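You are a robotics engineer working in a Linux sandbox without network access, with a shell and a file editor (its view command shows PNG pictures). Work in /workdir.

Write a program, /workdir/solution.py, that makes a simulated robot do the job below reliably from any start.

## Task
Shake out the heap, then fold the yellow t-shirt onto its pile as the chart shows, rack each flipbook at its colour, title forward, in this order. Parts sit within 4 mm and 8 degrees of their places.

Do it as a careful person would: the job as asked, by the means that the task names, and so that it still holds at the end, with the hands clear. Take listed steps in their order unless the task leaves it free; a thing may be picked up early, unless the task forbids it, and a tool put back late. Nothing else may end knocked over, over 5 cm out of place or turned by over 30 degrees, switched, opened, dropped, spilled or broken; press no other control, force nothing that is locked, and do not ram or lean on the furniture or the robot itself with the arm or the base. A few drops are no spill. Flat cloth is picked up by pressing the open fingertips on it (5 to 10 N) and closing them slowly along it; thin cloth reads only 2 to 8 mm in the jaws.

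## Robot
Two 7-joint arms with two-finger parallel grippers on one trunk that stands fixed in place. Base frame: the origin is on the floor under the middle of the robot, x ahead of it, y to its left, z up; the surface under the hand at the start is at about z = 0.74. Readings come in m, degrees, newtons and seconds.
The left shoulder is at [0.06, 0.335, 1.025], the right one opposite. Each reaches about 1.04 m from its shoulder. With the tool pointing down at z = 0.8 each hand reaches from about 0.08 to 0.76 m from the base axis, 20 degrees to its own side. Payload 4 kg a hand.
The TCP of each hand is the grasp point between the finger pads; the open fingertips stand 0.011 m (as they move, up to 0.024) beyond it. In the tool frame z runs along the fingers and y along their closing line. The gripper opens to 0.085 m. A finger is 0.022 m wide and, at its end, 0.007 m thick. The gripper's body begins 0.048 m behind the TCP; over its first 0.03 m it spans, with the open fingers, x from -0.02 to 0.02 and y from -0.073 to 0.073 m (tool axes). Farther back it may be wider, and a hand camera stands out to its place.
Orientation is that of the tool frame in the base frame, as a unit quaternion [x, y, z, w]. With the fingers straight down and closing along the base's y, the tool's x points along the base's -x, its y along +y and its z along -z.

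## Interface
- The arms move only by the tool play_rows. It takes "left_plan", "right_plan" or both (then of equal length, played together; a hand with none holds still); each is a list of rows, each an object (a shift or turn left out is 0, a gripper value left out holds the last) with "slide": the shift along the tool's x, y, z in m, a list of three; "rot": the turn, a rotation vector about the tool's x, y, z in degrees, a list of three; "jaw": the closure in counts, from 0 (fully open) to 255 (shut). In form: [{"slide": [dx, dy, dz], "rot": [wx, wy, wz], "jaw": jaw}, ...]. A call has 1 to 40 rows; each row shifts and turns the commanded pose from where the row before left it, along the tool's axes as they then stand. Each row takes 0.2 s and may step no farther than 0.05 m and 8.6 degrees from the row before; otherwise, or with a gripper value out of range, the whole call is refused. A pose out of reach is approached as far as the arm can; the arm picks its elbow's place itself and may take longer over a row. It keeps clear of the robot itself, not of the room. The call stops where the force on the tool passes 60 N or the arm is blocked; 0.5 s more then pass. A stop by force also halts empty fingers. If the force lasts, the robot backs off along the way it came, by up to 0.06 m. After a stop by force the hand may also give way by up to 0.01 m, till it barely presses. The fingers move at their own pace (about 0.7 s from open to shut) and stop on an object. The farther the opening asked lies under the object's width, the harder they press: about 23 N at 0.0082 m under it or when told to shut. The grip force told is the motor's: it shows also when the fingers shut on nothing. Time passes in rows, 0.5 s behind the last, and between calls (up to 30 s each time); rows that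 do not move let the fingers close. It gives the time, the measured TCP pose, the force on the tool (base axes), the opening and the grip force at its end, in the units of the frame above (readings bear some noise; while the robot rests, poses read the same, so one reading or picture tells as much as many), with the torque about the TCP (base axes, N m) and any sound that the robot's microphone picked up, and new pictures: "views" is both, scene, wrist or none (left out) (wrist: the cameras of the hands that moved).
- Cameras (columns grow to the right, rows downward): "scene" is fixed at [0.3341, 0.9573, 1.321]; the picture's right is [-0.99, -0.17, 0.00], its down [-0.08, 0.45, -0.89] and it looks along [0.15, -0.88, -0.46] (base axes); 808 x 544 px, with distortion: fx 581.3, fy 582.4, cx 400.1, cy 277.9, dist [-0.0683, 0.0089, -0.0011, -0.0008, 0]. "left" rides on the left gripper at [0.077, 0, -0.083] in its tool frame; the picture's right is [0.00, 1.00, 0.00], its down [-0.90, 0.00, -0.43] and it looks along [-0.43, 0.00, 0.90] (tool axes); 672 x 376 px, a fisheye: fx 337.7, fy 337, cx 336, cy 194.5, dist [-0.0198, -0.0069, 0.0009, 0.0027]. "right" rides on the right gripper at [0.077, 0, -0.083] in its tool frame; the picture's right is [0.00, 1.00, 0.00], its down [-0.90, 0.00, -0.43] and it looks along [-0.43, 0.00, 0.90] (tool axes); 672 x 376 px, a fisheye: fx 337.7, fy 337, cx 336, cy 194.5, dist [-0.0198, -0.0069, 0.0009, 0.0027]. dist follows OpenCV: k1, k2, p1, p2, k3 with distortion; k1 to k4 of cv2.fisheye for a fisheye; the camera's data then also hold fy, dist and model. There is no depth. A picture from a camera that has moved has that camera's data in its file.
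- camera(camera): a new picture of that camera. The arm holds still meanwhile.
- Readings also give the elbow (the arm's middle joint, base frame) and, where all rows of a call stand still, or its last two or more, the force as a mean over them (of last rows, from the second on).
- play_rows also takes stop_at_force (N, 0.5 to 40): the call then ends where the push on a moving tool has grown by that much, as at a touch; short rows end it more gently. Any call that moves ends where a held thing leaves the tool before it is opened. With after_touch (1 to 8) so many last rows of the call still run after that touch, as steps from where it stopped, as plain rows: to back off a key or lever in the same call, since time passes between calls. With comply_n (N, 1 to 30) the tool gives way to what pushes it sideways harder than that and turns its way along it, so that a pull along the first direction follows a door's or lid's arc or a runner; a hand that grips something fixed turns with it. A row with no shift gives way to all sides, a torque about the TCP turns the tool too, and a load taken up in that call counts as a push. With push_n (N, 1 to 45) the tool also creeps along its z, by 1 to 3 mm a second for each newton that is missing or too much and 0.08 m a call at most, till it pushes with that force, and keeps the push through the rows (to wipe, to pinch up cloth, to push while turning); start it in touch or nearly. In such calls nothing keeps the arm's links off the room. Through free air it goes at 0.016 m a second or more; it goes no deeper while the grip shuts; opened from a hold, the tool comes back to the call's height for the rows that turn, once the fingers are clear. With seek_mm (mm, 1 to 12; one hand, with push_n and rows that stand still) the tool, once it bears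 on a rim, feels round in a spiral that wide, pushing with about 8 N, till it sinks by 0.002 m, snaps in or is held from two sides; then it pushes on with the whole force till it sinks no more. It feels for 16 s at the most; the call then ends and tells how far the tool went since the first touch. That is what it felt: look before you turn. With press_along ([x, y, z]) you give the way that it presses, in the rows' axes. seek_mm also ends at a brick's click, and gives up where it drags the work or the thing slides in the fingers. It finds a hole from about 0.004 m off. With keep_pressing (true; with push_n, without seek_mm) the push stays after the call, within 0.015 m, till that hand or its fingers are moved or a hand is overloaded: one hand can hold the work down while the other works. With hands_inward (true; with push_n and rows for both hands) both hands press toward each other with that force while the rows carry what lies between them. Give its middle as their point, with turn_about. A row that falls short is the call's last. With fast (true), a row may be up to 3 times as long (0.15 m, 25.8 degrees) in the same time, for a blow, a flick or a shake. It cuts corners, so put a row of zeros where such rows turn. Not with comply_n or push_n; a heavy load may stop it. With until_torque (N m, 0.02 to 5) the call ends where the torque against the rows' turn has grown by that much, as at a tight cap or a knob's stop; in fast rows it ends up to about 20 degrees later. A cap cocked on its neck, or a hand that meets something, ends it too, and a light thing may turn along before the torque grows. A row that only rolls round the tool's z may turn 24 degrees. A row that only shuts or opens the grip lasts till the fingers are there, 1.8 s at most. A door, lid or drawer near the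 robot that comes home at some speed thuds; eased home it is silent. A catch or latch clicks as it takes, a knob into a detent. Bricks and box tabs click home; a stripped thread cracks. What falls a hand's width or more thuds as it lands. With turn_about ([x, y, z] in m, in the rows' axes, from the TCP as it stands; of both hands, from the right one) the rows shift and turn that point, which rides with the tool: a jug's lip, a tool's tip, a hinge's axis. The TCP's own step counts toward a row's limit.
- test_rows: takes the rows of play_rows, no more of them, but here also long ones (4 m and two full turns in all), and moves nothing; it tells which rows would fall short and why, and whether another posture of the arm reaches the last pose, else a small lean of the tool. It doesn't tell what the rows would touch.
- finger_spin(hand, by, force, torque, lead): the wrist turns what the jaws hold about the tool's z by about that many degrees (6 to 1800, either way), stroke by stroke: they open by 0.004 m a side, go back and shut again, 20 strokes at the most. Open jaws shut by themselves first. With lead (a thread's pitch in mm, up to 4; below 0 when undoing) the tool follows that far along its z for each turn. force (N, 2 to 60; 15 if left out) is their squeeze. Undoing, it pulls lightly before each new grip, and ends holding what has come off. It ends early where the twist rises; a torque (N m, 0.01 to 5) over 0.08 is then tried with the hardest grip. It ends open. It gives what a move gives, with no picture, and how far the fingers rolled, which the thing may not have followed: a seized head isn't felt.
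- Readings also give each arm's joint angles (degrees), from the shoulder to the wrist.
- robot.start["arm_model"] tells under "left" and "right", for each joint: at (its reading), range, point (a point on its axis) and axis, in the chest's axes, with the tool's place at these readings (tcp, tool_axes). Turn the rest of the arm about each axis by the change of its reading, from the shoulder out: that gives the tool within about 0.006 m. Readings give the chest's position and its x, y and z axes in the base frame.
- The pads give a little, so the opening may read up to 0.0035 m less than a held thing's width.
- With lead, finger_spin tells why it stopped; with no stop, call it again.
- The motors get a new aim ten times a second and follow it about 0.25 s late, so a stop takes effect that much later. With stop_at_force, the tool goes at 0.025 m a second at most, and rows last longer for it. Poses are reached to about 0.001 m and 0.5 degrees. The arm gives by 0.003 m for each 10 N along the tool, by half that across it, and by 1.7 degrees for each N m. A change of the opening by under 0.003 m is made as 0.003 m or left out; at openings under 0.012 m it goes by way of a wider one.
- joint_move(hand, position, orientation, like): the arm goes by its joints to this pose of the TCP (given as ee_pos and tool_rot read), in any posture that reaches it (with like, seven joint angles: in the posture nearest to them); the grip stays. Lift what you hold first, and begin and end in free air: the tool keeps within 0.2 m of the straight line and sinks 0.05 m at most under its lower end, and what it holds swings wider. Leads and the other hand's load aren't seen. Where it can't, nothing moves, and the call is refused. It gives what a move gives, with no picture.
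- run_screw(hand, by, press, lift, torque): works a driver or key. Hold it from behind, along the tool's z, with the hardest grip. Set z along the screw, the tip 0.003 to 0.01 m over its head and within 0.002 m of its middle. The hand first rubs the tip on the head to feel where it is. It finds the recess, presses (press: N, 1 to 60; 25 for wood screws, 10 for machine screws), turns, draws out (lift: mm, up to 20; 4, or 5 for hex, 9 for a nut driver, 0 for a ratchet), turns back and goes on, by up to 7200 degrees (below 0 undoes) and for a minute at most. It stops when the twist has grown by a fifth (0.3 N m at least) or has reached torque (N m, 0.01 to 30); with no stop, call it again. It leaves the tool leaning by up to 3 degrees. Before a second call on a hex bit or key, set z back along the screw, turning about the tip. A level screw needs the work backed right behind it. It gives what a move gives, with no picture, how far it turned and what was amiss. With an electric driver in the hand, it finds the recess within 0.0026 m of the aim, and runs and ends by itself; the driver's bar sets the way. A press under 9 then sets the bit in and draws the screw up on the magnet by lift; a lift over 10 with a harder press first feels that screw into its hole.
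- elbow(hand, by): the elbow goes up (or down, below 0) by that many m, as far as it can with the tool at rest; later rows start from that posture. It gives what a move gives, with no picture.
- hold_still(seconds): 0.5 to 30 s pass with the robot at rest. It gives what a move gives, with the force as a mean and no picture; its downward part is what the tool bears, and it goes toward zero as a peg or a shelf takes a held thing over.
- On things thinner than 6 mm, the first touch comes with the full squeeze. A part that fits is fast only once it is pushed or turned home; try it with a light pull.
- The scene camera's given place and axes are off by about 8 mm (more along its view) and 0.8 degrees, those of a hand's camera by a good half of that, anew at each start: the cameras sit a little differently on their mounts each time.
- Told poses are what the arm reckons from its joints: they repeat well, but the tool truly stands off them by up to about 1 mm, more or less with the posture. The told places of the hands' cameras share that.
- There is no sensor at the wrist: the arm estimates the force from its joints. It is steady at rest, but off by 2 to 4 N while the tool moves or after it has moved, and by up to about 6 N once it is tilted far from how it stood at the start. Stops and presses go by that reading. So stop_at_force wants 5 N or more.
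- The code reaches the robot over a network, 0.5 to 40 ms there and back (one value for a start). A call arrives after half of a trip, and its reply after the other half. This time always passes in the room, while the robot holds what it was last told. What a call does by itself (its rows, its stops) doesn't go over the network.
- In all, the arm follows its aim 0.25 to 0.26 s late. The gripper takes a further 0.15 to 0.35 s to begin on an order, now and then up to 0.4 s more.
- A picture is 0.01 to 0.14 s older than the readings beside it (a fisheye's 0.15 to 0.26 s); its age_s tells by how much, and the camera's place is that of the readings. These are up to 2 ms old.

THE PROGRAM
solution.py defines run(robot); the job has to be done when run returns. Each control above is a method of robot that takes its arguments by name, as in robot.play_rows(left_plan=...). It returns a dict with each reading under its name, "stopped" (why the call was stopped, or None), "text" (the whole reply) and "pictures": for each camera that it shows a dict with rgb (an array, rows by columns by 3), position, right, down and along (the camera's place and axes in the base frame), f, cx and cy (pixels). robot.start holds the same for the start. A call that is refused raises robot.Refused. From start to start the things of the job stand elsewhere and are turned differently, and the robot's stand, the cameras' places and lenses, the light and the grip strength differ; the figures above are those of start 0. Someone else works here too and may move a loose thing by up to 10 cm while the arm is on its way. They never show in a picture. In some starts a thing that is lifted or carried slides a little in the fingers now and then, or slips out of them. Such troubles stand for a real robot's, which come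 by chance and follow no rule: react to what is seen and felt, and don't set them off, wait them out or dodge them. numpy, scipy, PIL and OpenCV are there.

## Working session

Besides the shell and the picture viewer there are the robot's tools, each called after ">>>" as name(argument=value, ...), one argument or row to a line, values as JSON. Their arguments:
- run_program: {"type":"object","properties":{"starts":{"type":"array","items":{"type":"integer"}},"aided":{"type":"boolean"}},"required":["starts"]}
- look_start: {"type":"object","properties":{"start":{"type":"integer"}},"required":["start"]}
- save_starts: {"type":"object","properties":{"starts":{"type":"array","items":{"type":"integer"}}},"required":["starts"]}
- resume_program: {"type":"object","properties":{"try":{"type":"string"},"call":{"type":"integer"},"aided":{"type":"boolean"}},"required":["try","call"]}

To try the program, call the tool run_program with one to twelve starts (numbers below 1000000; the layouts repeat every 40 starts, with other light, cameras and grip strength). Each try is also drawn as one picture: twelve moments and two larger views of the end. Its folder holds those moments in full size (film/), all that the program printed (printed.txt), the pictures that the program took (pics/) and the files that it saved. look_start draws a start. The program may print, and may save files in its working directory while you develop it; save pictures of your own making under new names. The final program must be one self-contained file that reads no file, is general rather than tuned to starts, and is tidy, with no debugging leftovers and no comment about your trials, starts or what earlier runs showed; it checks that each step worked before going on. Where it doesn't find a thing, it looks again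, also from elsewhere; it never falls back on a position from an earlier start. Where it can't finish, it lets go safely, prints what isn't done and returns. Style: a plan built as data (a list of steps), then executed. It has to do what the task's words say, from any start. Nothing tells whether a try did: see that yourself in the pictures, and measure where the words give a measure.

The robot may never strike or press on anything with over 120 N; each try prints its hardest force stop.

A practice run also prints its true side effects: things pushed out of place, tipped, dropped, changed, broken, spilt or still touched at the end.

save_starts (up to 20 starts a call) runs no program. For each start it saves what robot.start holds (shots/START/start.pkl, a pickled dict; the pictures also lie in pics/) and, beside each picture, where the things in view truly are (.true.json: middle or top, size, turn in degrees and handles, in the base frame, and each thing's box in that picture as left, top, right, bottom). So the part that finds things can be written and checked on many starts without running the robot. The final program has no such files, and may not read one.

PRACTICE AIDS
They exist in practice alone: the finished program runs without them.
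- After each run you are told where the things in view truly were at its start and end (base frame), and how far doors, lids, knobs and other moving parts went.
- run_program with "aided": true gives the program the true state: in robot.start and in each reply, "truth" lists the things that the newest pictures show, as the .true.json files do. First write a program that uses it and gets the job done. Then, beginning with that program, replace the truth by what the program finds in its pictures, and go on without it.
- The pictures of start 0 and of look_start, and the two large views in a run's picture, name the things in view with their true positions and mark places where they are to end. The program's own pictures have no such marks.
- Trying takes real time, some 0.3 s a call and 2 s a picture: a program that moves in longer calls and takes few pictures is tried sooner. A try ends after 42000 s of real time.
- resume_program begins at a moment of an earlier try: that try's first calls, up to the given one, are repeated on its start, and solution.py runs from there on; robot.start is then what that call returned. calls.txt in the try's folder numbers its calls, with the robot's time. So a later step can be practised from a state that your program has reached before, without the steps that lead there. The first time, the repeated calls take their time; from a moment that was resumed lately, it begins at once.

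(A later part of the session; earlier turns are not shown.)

View /workdir/runs/042_start284/film.png

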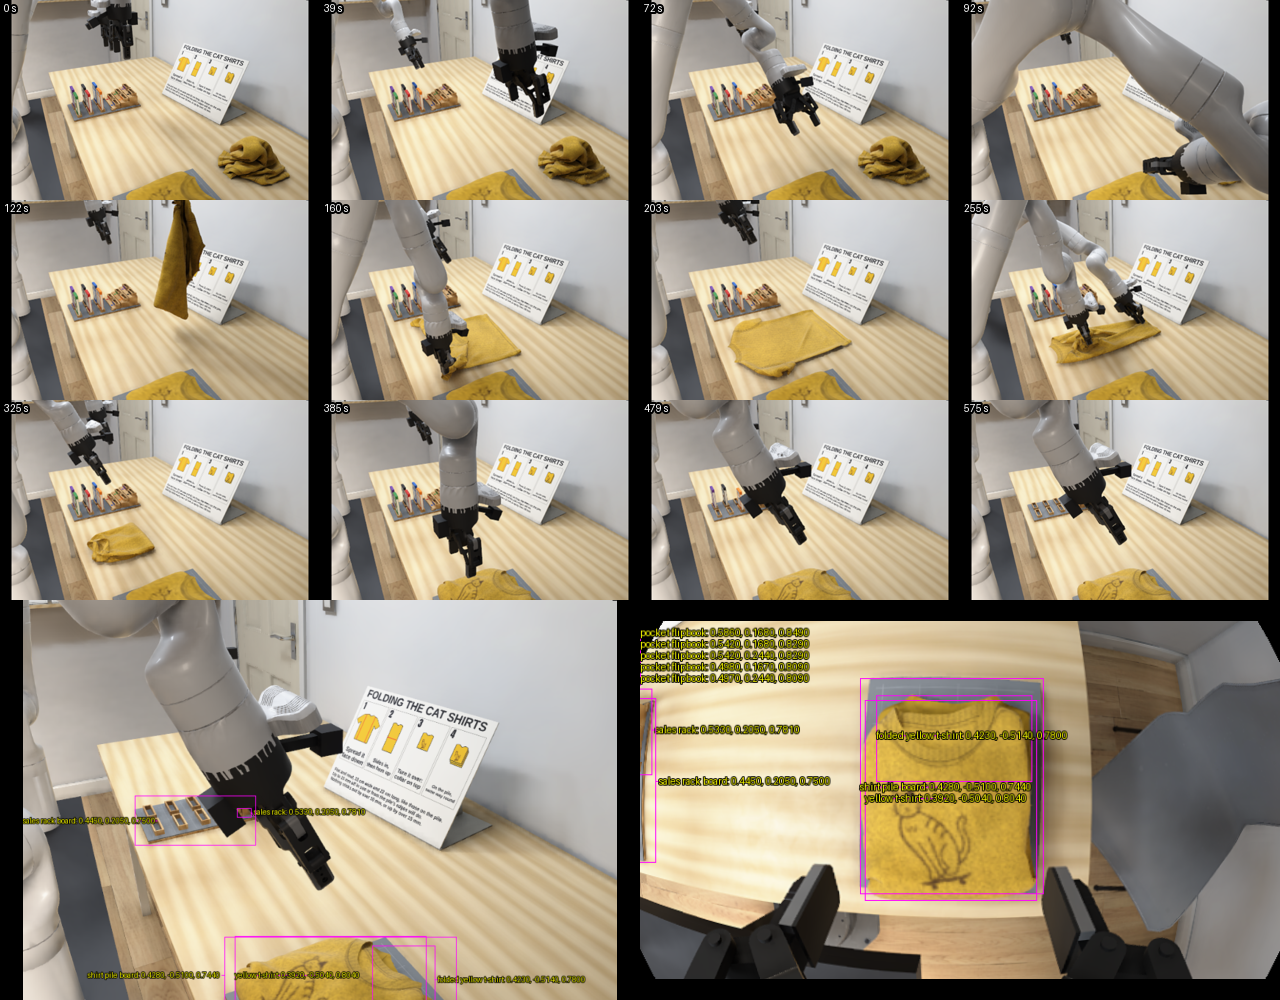

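View /workdir/runs/042_start314/film.png

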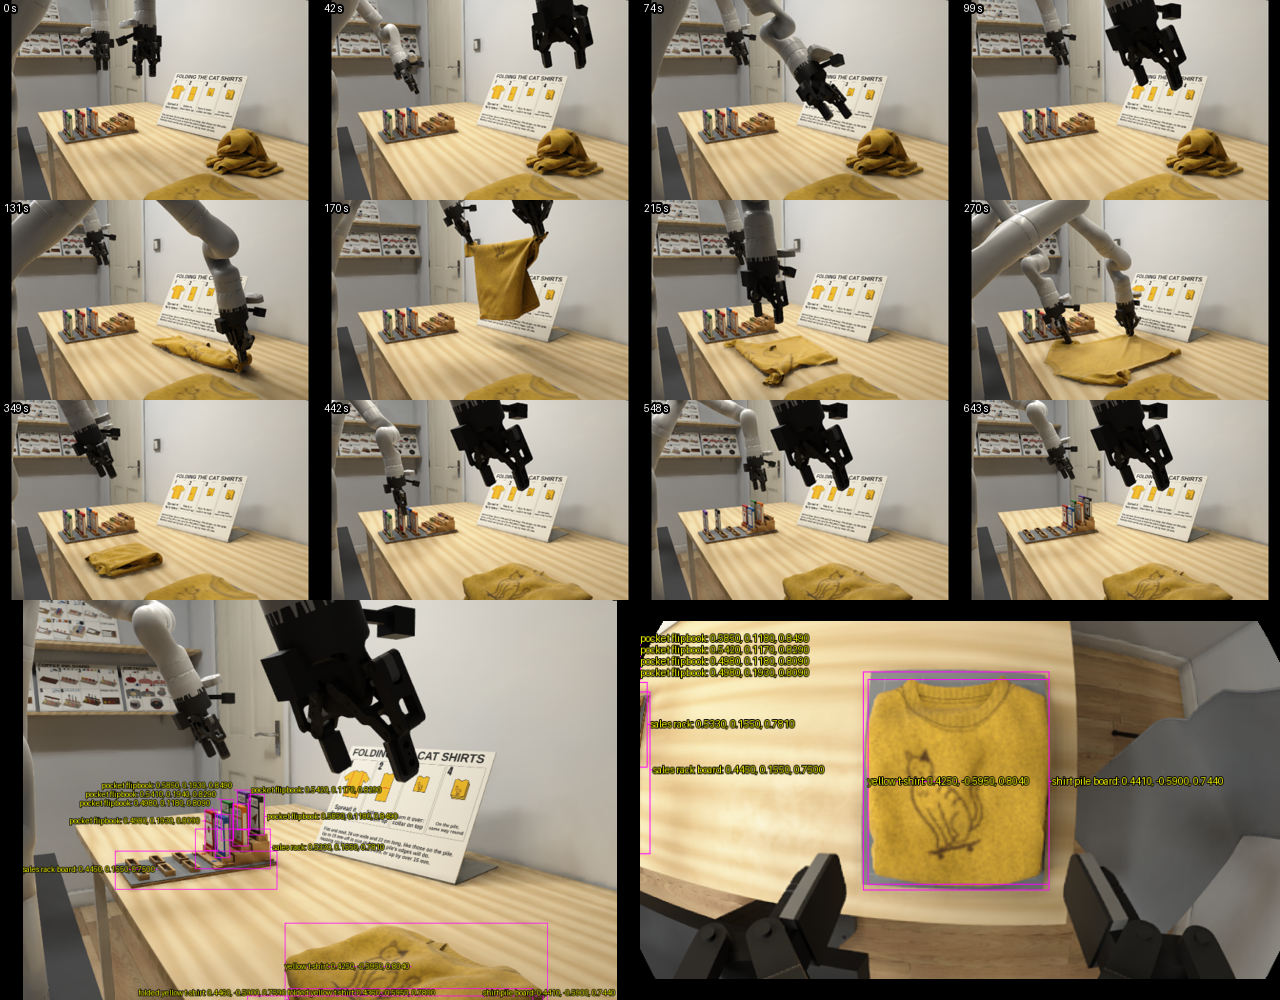

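View /workdir/runs/042_start286/film.png

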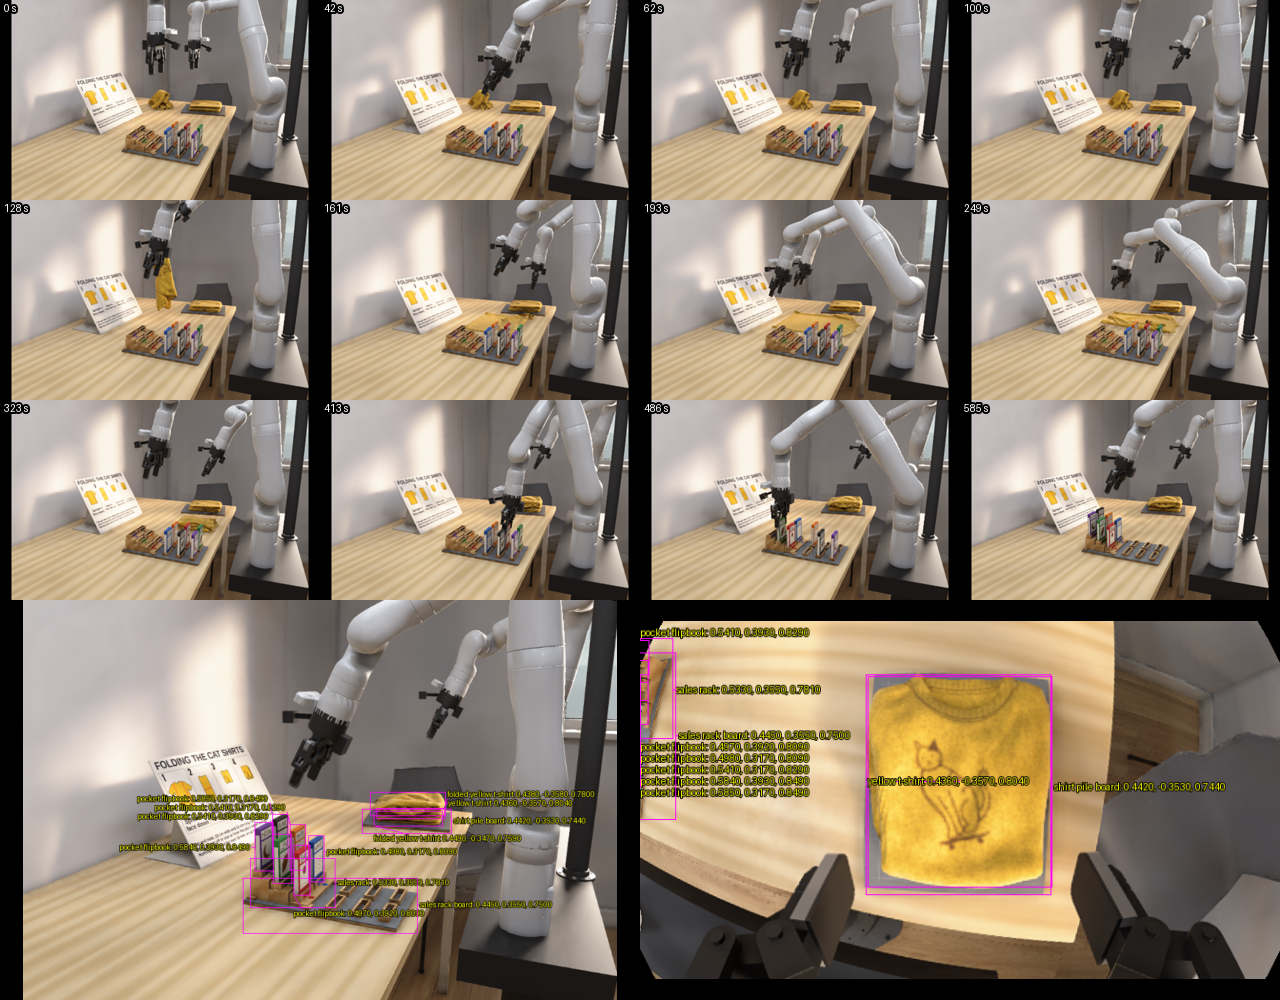

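```bash
cd /workdir && for d in runs/042_start*; do echo "$d calls $(wc -l < $d/calls.txt) same-program $(cmp -s $d/solution.py solution.py && echo yes || echo no) left-or-slip $(grep -ci 'left the\|slip\|thud' $d/calls.txt)"; done; head -5 runs/042_start314/calls.txt | cut -c1-250; grep -ih 'left the\|slip\|thud' runs/042_start*/calls.txt | cut -c1-250 | head -20
```

```text
runs/042_start280 calls 308 same-program yes left-or-slip 0
runs/042_start282 calls 295 same-program yes left-or-slip 0
runs/042_start284 calls 295 same-program yes left-or-slip 0
runs/042_start286 calls 295 same-program yes left-or-slip 0
runs/042_start289 calls 297 same-program yes left-or-slip 0
runs/042_start291 calls 295 same-program yes left-or-slip 0
runs/042_start295 calls 298 same-program yes left-or-slip 0
runs/042_start299 calls 295 same-program yes left-or-slip 0
runs/042_start304 calls 299 same-program yes left-or-slip 0
runs/042_start311 calls 298 same-program yes left-or-slip 0
runs/042_start314 calls 344 same-program yes left-or-slip 0
runs/042_start318 calls 295 same-program yes left-or-slip 0
1 8.0 s joint_move
2 9.0 s hold_still
3 9.0 s camera
4 18.4 s joint_move
5 22.0 s joint_move
```

```bash
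cd /workdir && cat tmp/t53.py && diff <(awk '{print $4}' runs/042_start314/calls.txt) <(awk '{print $4}' runs/042_start318/calls.txt) | grep -v '^[<>-]' | head -20; echo; diff <(awk '{print $4}' runs/042_start280/calls.txt) <(awk '{print $4}' runs/042_start318/calls.txt) | grep -v '^[<>-]' | head; ls runs/042_start314/pics | grep png | sort -n | tr '\n' ' '
```

```text
"""run:start lo hi x y cols -> orthos about (x,y) of all pictures in an undebugged run"""
import sys; sys.path.insert(0,'/workdir/src')
from hook import *
import glob
run,s=sys.argv[1].split(':'); lo,hi=map(int,sys.argv[2:4]); x,y=map(float,sys.argv[4:6]); cols=int(sys.argv[6]); ims=[]; prev=None
for f in sorted(glob.glob(f'/workdir/runs/{run}_start{s}/pics/*t.png'),key=lambda f:int(os.path.basename(f).split('_')[0])):
    n=int(os.path.basename(f).split('_')[0])
    if not lo<=n<=hi: continue
    if prev and n-prev<5: ims.pop()
    prev=n
    v=load(f); im=np.clip(v.sample(Patch(Frame(vec(x,y)),0.28,0.32,0.745,0.0035).points)[0],0,255).astype(np.uint8)[::-1,::-1].copy()
    cv2.putText(im,f"{n}{f.split('_')[-1][0]} z{v.told_place[2]:.2f}",(3,12),0,0.4,(255,0,0),1); ims.append(im)
while len(ims)%cols: ims.append(ims[-1]*0)
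cv2.imwrite('/workdir/tmp/m.png',np.vstack([np.hstack(ims[i:i+cols]) for i in range(0,len(ims),cols)])[:,:,::-1]); print(len(ims))
76,99d75
305,329d280

76,87d75
155d142
000_left.png 000_right.png 000_scene.png 004_left.png 009_left.png 013_left.png 017_left.png 021_left.png 024_left.png 028_left.png 033_right.png 037_right.png 041_right.png 045_right.png 048_right.png 052_right.png 056_right.png 059_right.png 063_right.png 066_right.png 079_left.png 093_left.png 108_left.png 122_left.png 129_right.png 132_right.png 147_right.png 151_right.png 154_right.png 166_right.png 169_right.png 182_right.png 185_right.png 198_right.png 201_right.png 204_right.png 225_right.png 228_left.png 231_left.png 240_left.png 247_left.png 250_left.png 253_left.png 262_left.png 269_left.png 272_left.png 276_left.png 284_left.png 292_left.png 295_left.png 298_left.png 306_left.png 314_left.png 317_left.png 320_left.png 328_left.png 336_left.png 339_left.png 342_left.png 350_left.png 356_left.png 361_left.png 366_left.png 371_left.png 376_left.png 383_left.png 387_left.png 
```

```bash
cd /workdir && python3 tmp/t53.py 042:314 60 204 0.48 -0.2 6 && cp tmp/m.png tmp/m314.png && python3 tmp/t53.py 042:280 60 195 0.48 -0.15 6 && cp tmp/m.png tmp/m280.png; sed -n 290,344p runs/042_start314/calls.txt | tr '\n' ';'; echo; ls runs/042_start318/pics | grep png | sort -n | tr '\n' ' '; grep -n "def rack_book\|def rack_\|def check_rack\|def inspect\|def verify" solution.py
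```

```text
12
12
290 575.7 s play_rows;291 576.8 s play_rows;292 578.4 s play_rows;293 580.6 s joint_move;294 581.6 s hold_still;295 581.6 s camera;296 582.5 s joint_move;297 583.5 s hold_still;298 583.5 s camera;299 585.8 s joint_move;300 586.8 s hold_still;301 586.8 s camera;302 589.5 s joint_move;303 590.6 s play_rows;304 592.8 s play_rows;305 594.6 s play_rows;306 595.3 s play_rows;307 599.4 s play_rows;308 600.4 s hold_still;309 600.4 s camera;310 602.0 s play_rows;311 608.0 s play_rows;312 608.8 s play_rows;313 609.8 s hold_still;314 609.8 s camera;315 611.3 s play_rows;316 613.0 s play_rows;317 613.7 s play_rows;318 614.7 s hold_still;319 614.7 s camera;320 616.4 s play_rows;321 618.2 s play_rows;322 618.9 s play_rows;323 619.9 s hold_still;324 619.9 s camera;325 621.4 s play_rows;326 623.3 s play_rows;327 624.0 s play_rows;328 625.0 s hold_still;329 625.0 s camera;330 626.5 s play_rows;331 628.3 s play_rows;332 629.8 s play_rows;333 630.8 s hold_still;334 630.8 s camera;335 632.5 s play_rows;336 634.3 s play_rows;337 636.3 s play_rows;338 637.9 s play_rows;339 639.9 s joint_move;340 640.9 s hold_still;341 640.9 s camera;342 641.9 s joint_move;343 642.9 s hold_still;344 642.9 s camera;
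000_left.png 000_right.png 000_scene.png 004_left.png 009_left.png 013_left.png 017_left.png 021_left.png 024_left.png 028_left.png 033_right.png 037_right.png 041_right.png 045_right.png 048_right.png 052_right.png 056_right.png 059_right.png 063_right.png 066_right.png 079_left.png 094_left.png 101_right.png 104_right.png 120_right.png 123_right.png 126_right.png 139_right.png 142_right.png 155_right.png 158_right.png 172_right.png 175_right.png 178_right.png 199_right.png 203_left.png 206_left.png 214_left.png 222_left.png 225_left.png 228_left.png 237_left.png 244_left.png 247_left.png 250_left.png 259_left.png 266_left.png 270_left.png 273_left.png 281_left.png 289_left.png 292_left.png 295_left.png 303_left.png 311_left.png 314_left.png 317_left.png 325_left.png 333_left.png 336_left.png 586:def rack_height(rack, points):
1624:def rack_book(job, slot):
1637:def check_rack(job):
1746:def rack_by_grip(job, slot, books, grip, direct):
1773:def rack_fallen_book(job, slot):
```

View /workdir/tmp/m314.png

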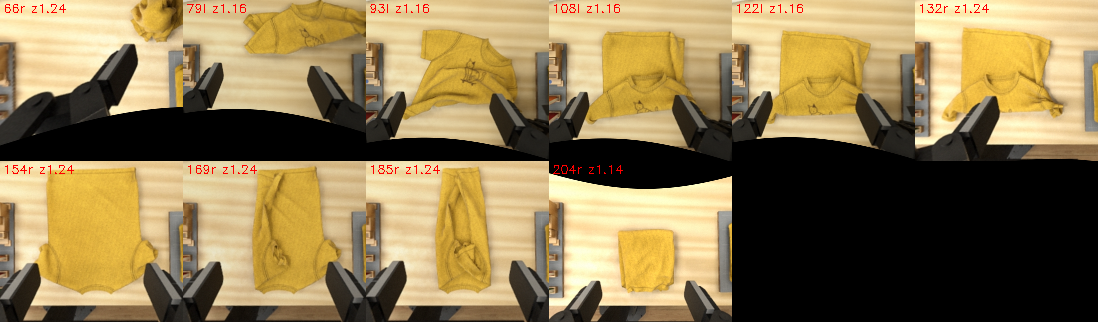

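View /workdir/tmp/m280.png

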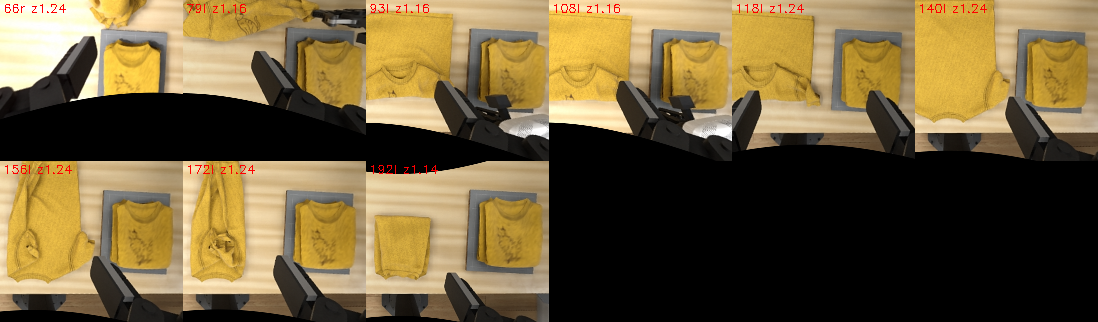

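```bash
cd /workdir && sed -n 1500,1660p solution.py; python3 - <<'E'
import cv2,numpy as np
ims=[]
for n in (339,342,350,356,361,366,371,376,383,387):
    im=cv2.imread(f'/workdir/runs/042_start314/pics/{n}_left.png'); im=cv2.resize(im,None,fx=0.75,fy=0.75); cv2.putText(im,str(n),(3,20),0,0.7,(0,0,255),2); ims.append(im)
while len(ims)%4: ims.append(ims[0]*0)
cv2.imwrite('/workdir/tmp/m2.png',np.vstack([np.hstack(ims[i:i+4]) for i in range(0,len(ims),4)]))
E
```

```text
# ---------------------------------------------------------------- racking the books

BOOK_LEAN = 8           # degrees; lets the camera see the back of a book that was leaning
DRAW = 0.025            # takes a book's foot out of its holder

# The tool's pose on a book, the way to draw the book out, the size between the fingers, and the book's own pose.
Grip = namedtuple("Grip", "place axes out size middle book_axes")


def pocket_of(job, slot):
    """The frame of a pocket and the height of its floor."""
    ahead, left, dot_z = DOTS[slot]
    return job.rack.moved(ahead + DOT_TO_POCKET, left), dot_z - 0.001


def look_at_rack(job):
    """Bring up to date where the rack is and which of its pockets hold their books."""
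    for ahead in (0.02, 0.02, -0.06, 0.1, 0.02):
        view = look_down(job, "left", job.rack.moved(ahead), 0.37)
        measured = measure_rack(view, job.rack, job.colours)
        if measured:
            break
        job.rack = spot_rack(view, job.colours) or job.rack
    else:
        raise Trouble("the rack is not to be seen")
    job.rack = measured[0]
    pockets = [pocket_of(job, slot) for slot in range(len(DOTS))]
    job.filled = [find_book(view, pocket, (0.012, 0.007), colour, floor + BOOK_TALL) is not None
                  for (pocket, floor), colour in zip(pockets, job.colours)]


def find_standing_book(job, slot):
    for ahead, left in ((-0.15, 0.0), (-0.1, 0.0), (-0.15, -0.12), (-0.15, 0.12)):
        view = look_down(job, "left", job.rack.moved(ahead, left), 0.37)
        book = find_book(view, job.rack.moved(-0.16, left), (0.09, 0.09), job.colours[slot], BOARD_TOP + BOOK_TALL)
        if book:
            return book
    raise Trouble("the book is not in its holder")


def over_pocket(job, slot):
    """Where the tool is with a book that hangs over its pocket, clear of the other books."""
    floors = [pocket_of(job, other)[1] for other, filled in enumerate(job.filled) if filled]
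    return pocket_of(job, slot)[0].point(0, 0, max([BOARD_TOP + 0.005] + floors) + BOOK_TALL + 0.035 + BOOK_HANGS)


def upright_grip(job, slot, book, foot):
    """The grip on the width of a book that stands at height `foot`."""
    place = book.point(0, 0, foot + BOOK_HANGS)
    tips = [point - FINGER_TIP * UP for point in (place, over_pocket(job, slot))]
    leans = [lean_for("left", tips, heading, BOOK_LEAN) for heading in (book.heading, job.rack.heading)]
    axes = facing(book.heading, max(leans, key=lambda lean: abs(lean - BOOK_LEAN)))
    return Grip(place, axes, UP, BOOK_WIDE, book.point(0, 0, foot + BOOK_TALL / 2), book.axes)


def has_book(job, size):
    return abs(job.rig.opening("left") - size) < 0.006


def take_book(job, grip):
    """Come down on a book, square to the fingers' closing line, grip it and draw it out a little."""
    rig, (place, axes) = job.rig, grip[:2]
    near = place + 0.04 * unit(UP - axes[2, 1] * axes[:, 1])
    rig.travel("left", at_height(near, max(place[2] + 0.1, TABLE + 0.23)), axes)
    rig.follow({"left": [(near, axes, jaw_for(grip.size + 0.013))] * 2})
    unloaded = rig.force("left")
    if rig.move({"left": (place, axes)}, stop_at_force=10) and np.linalg.norm(rig.pose("left")[0] - place) > 0.009:
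        raise Trouble("the fingers met something beside the book")
    rig.jaws({"left": SHUT})
    if not has_book(job, grip.size):
        raise Trouble("the book is not in the fingers")
    rig.move({"left": (place + DRAW * grip.out, axes)})
    if (unloaded - rig.force("left"))[2] > 6.5:
        rig.move({"left": (place, axes)}, stop_at_force=20)
        raise Trouble("the book is stuck")


def let_book_go(job, size=BOOK_WIDE):
    job.rig.jaws({"left": jaw_for(size + 0.008)})
    job.rig.follow({"left": [job.rig.shifted("left", 0.07 * UP), (*job.rig.shifted("left", 0.08 * UP), OPEN)]})


def seat_book(job, pocket, floor, pivot):
    """See how the book hangs from `pivot`, in the tool's frame, and lower it upright into a pocket.

    Where it meets the rim, it is tried again a little to each side."""
    rig = job.rig
    for ahead, left in sorted(grid((0, -0.002, 0.002), (0, 0.002, -0.002)), key=np.linalg.norm):
        rig.settle()
        place, axes = rig.pose("left")
        foot, swing = held_book(rig.look("left"), place + axes @ pivot, axes)
        axes = facing(pocket.heading, -swing)
        seat = pocket.point(ahead, left, floor) - axes @ (pivot + foot)
        rig.follow({"left": [(at_height(seat, max(place[2], seat[2] + POCKET_DEPTH + 0.007)), axes)] * 2}, step=0.03)
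        for force in (10, 14):
            rig.move({"left": (seat - 0.003 * UP, axes)}, stop_at_force=force)
            height = rig.pose("left")[0][2] - seat[2]
            if not 0.004 < height < POCKET_DEPTH - 0.004:
                break
        if height < 0.01:
            return
        rig.move({"left": rig.shifted("left", max(POCKET_DEPTH + 0.015 - height, 0.015) * UP)})
    raise Trouble("the book would not go into its pocket")


def carry_book(job, slot, grip):
    """Take a book by its width and put it into its pocket or, failing that, back."""
    rig, (place, axes) = job.rig, grip[:2]
    (pocket, floor), over = pocket_of(job, slot), over_pocket(job, slot)
    pivot = axes.T @ (grip.middle + (BOOK_HANGS - BOOK_TALL / 2) * grip.book_axes[:, 2] - place)
    upright = pocket.axes @ grip.book_axes.T @ axes
    way = [(at_height(place + DRAW * grip.out, max(over[2], place[2] + 0.14)), axes), (over - upright @ pivot, upright)]
    take_book(job, grip)
    try:
        rig.follow({"left": way}, step=0.03)
        seat_book(job, pocket, floor, pivot)
    except Trouble:
        if rig.grips("left"):
            rig.follow({"left": way[::-1]}, step=0.03)
        raise
    let_book_go(job)


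def rack_book(job, slot):
    look_at_rack(job)
    job.astray[slot] += 1
    if job.astray[slot] > 1:
        rack_fallen_book(job, slot)
    elif not job.filled[slot]:
        carry_book(job, slot, upright_grip(job, slot, find_standing_book(job, slot), BOARD_TOP))
    look_at_rack(job)
    if not job.filled[slot]:
        raise Trouble("the book is not in its pocket")
    job.astray[slot] = 0


def check_rack(job):
    look_at_rack(job)
    if not all(job.filled):
        job.astray.update(slot for slot, filled in enumerate(job.filled) if not filled)
        raise Trouble(f"{job.filled.count(False)} of the pockets lack their books")


# ---------------------------------------------------------------- racking a book that has fallen

OVER_BOOKS = TABLE + 0.27
UPRIGHT, *LYING = np.eye(3), turn("y", 90), turn("y", -90), turn("x", 90), turn("x", -90)


def locate_book(job, slot, others, middle):
    """A book's middle and axes, as seen from all round a point and then from all round the book."""
    views = []
    for reach, scale in ((0.25, 1.3), (0.06, 1.0)):
        stations = SEARCH_STATIONS * (scale, scale, scale, 1)
        views += views_round(job, "left", at_height(middle, TABLE + 0.05), stations)
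        score, middle, axes = fit_book(job, slot, others, views, middle, reach)
    if score < 0.00005:
        raise Trouble("the book is not to be seen")
    return middle, axes
```

View /workdir/tmp/m2.png

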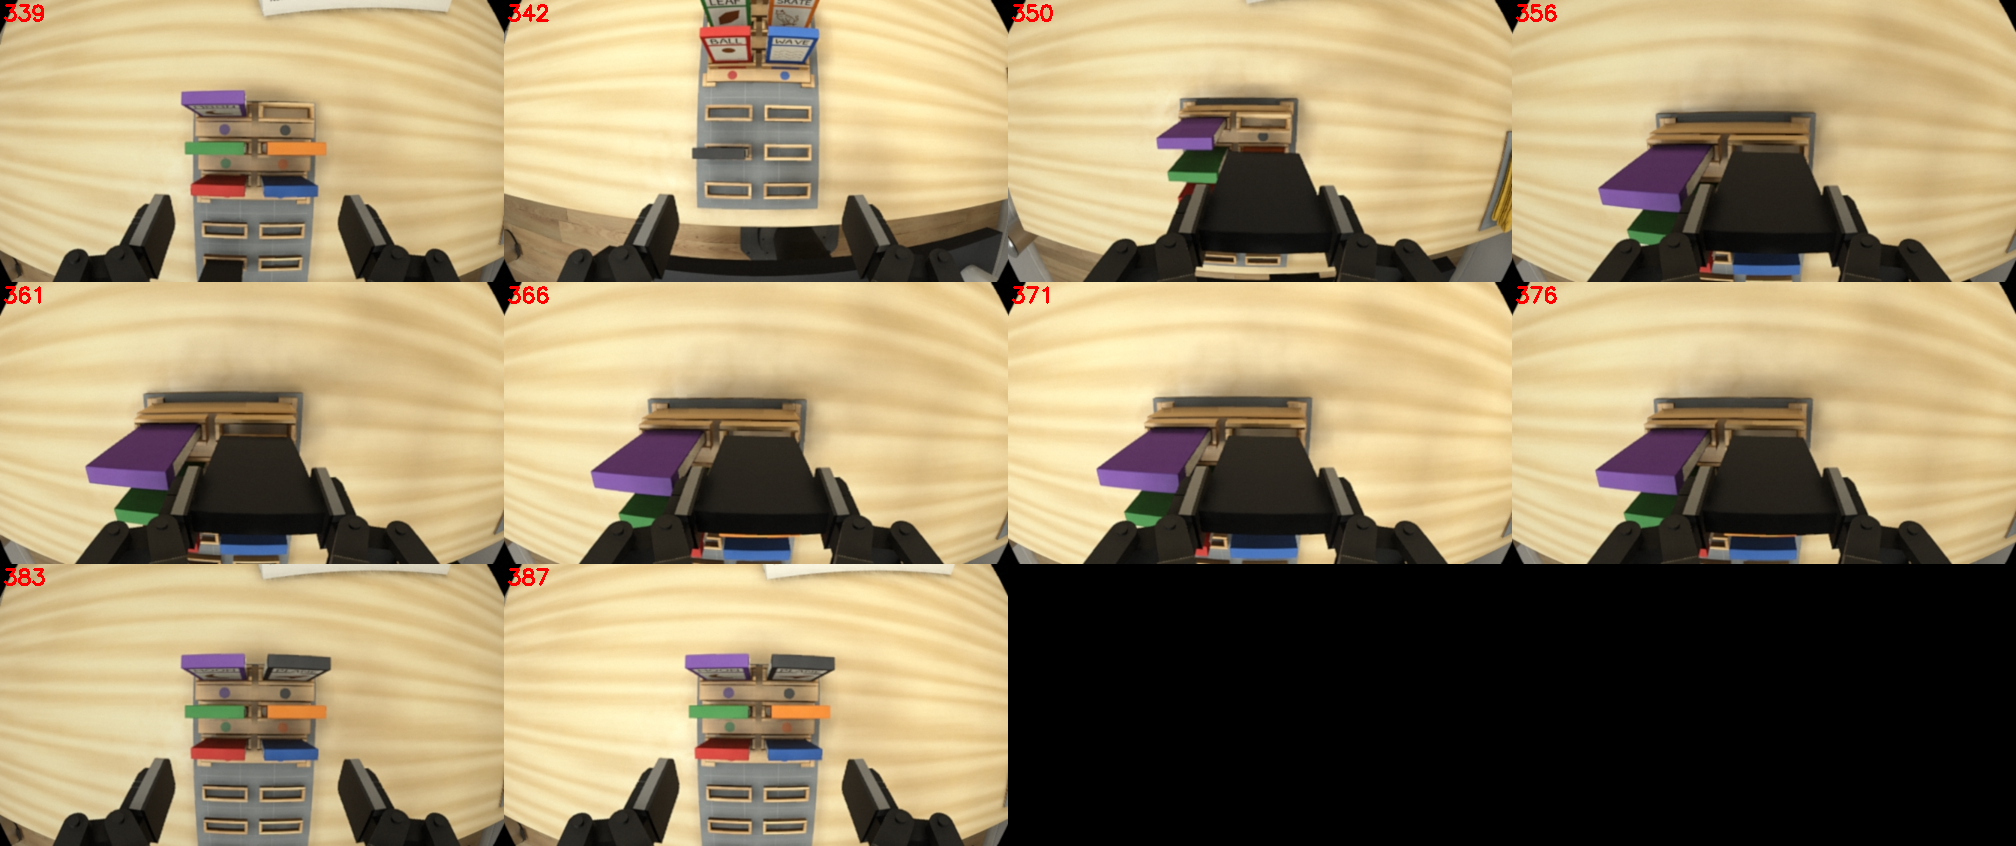

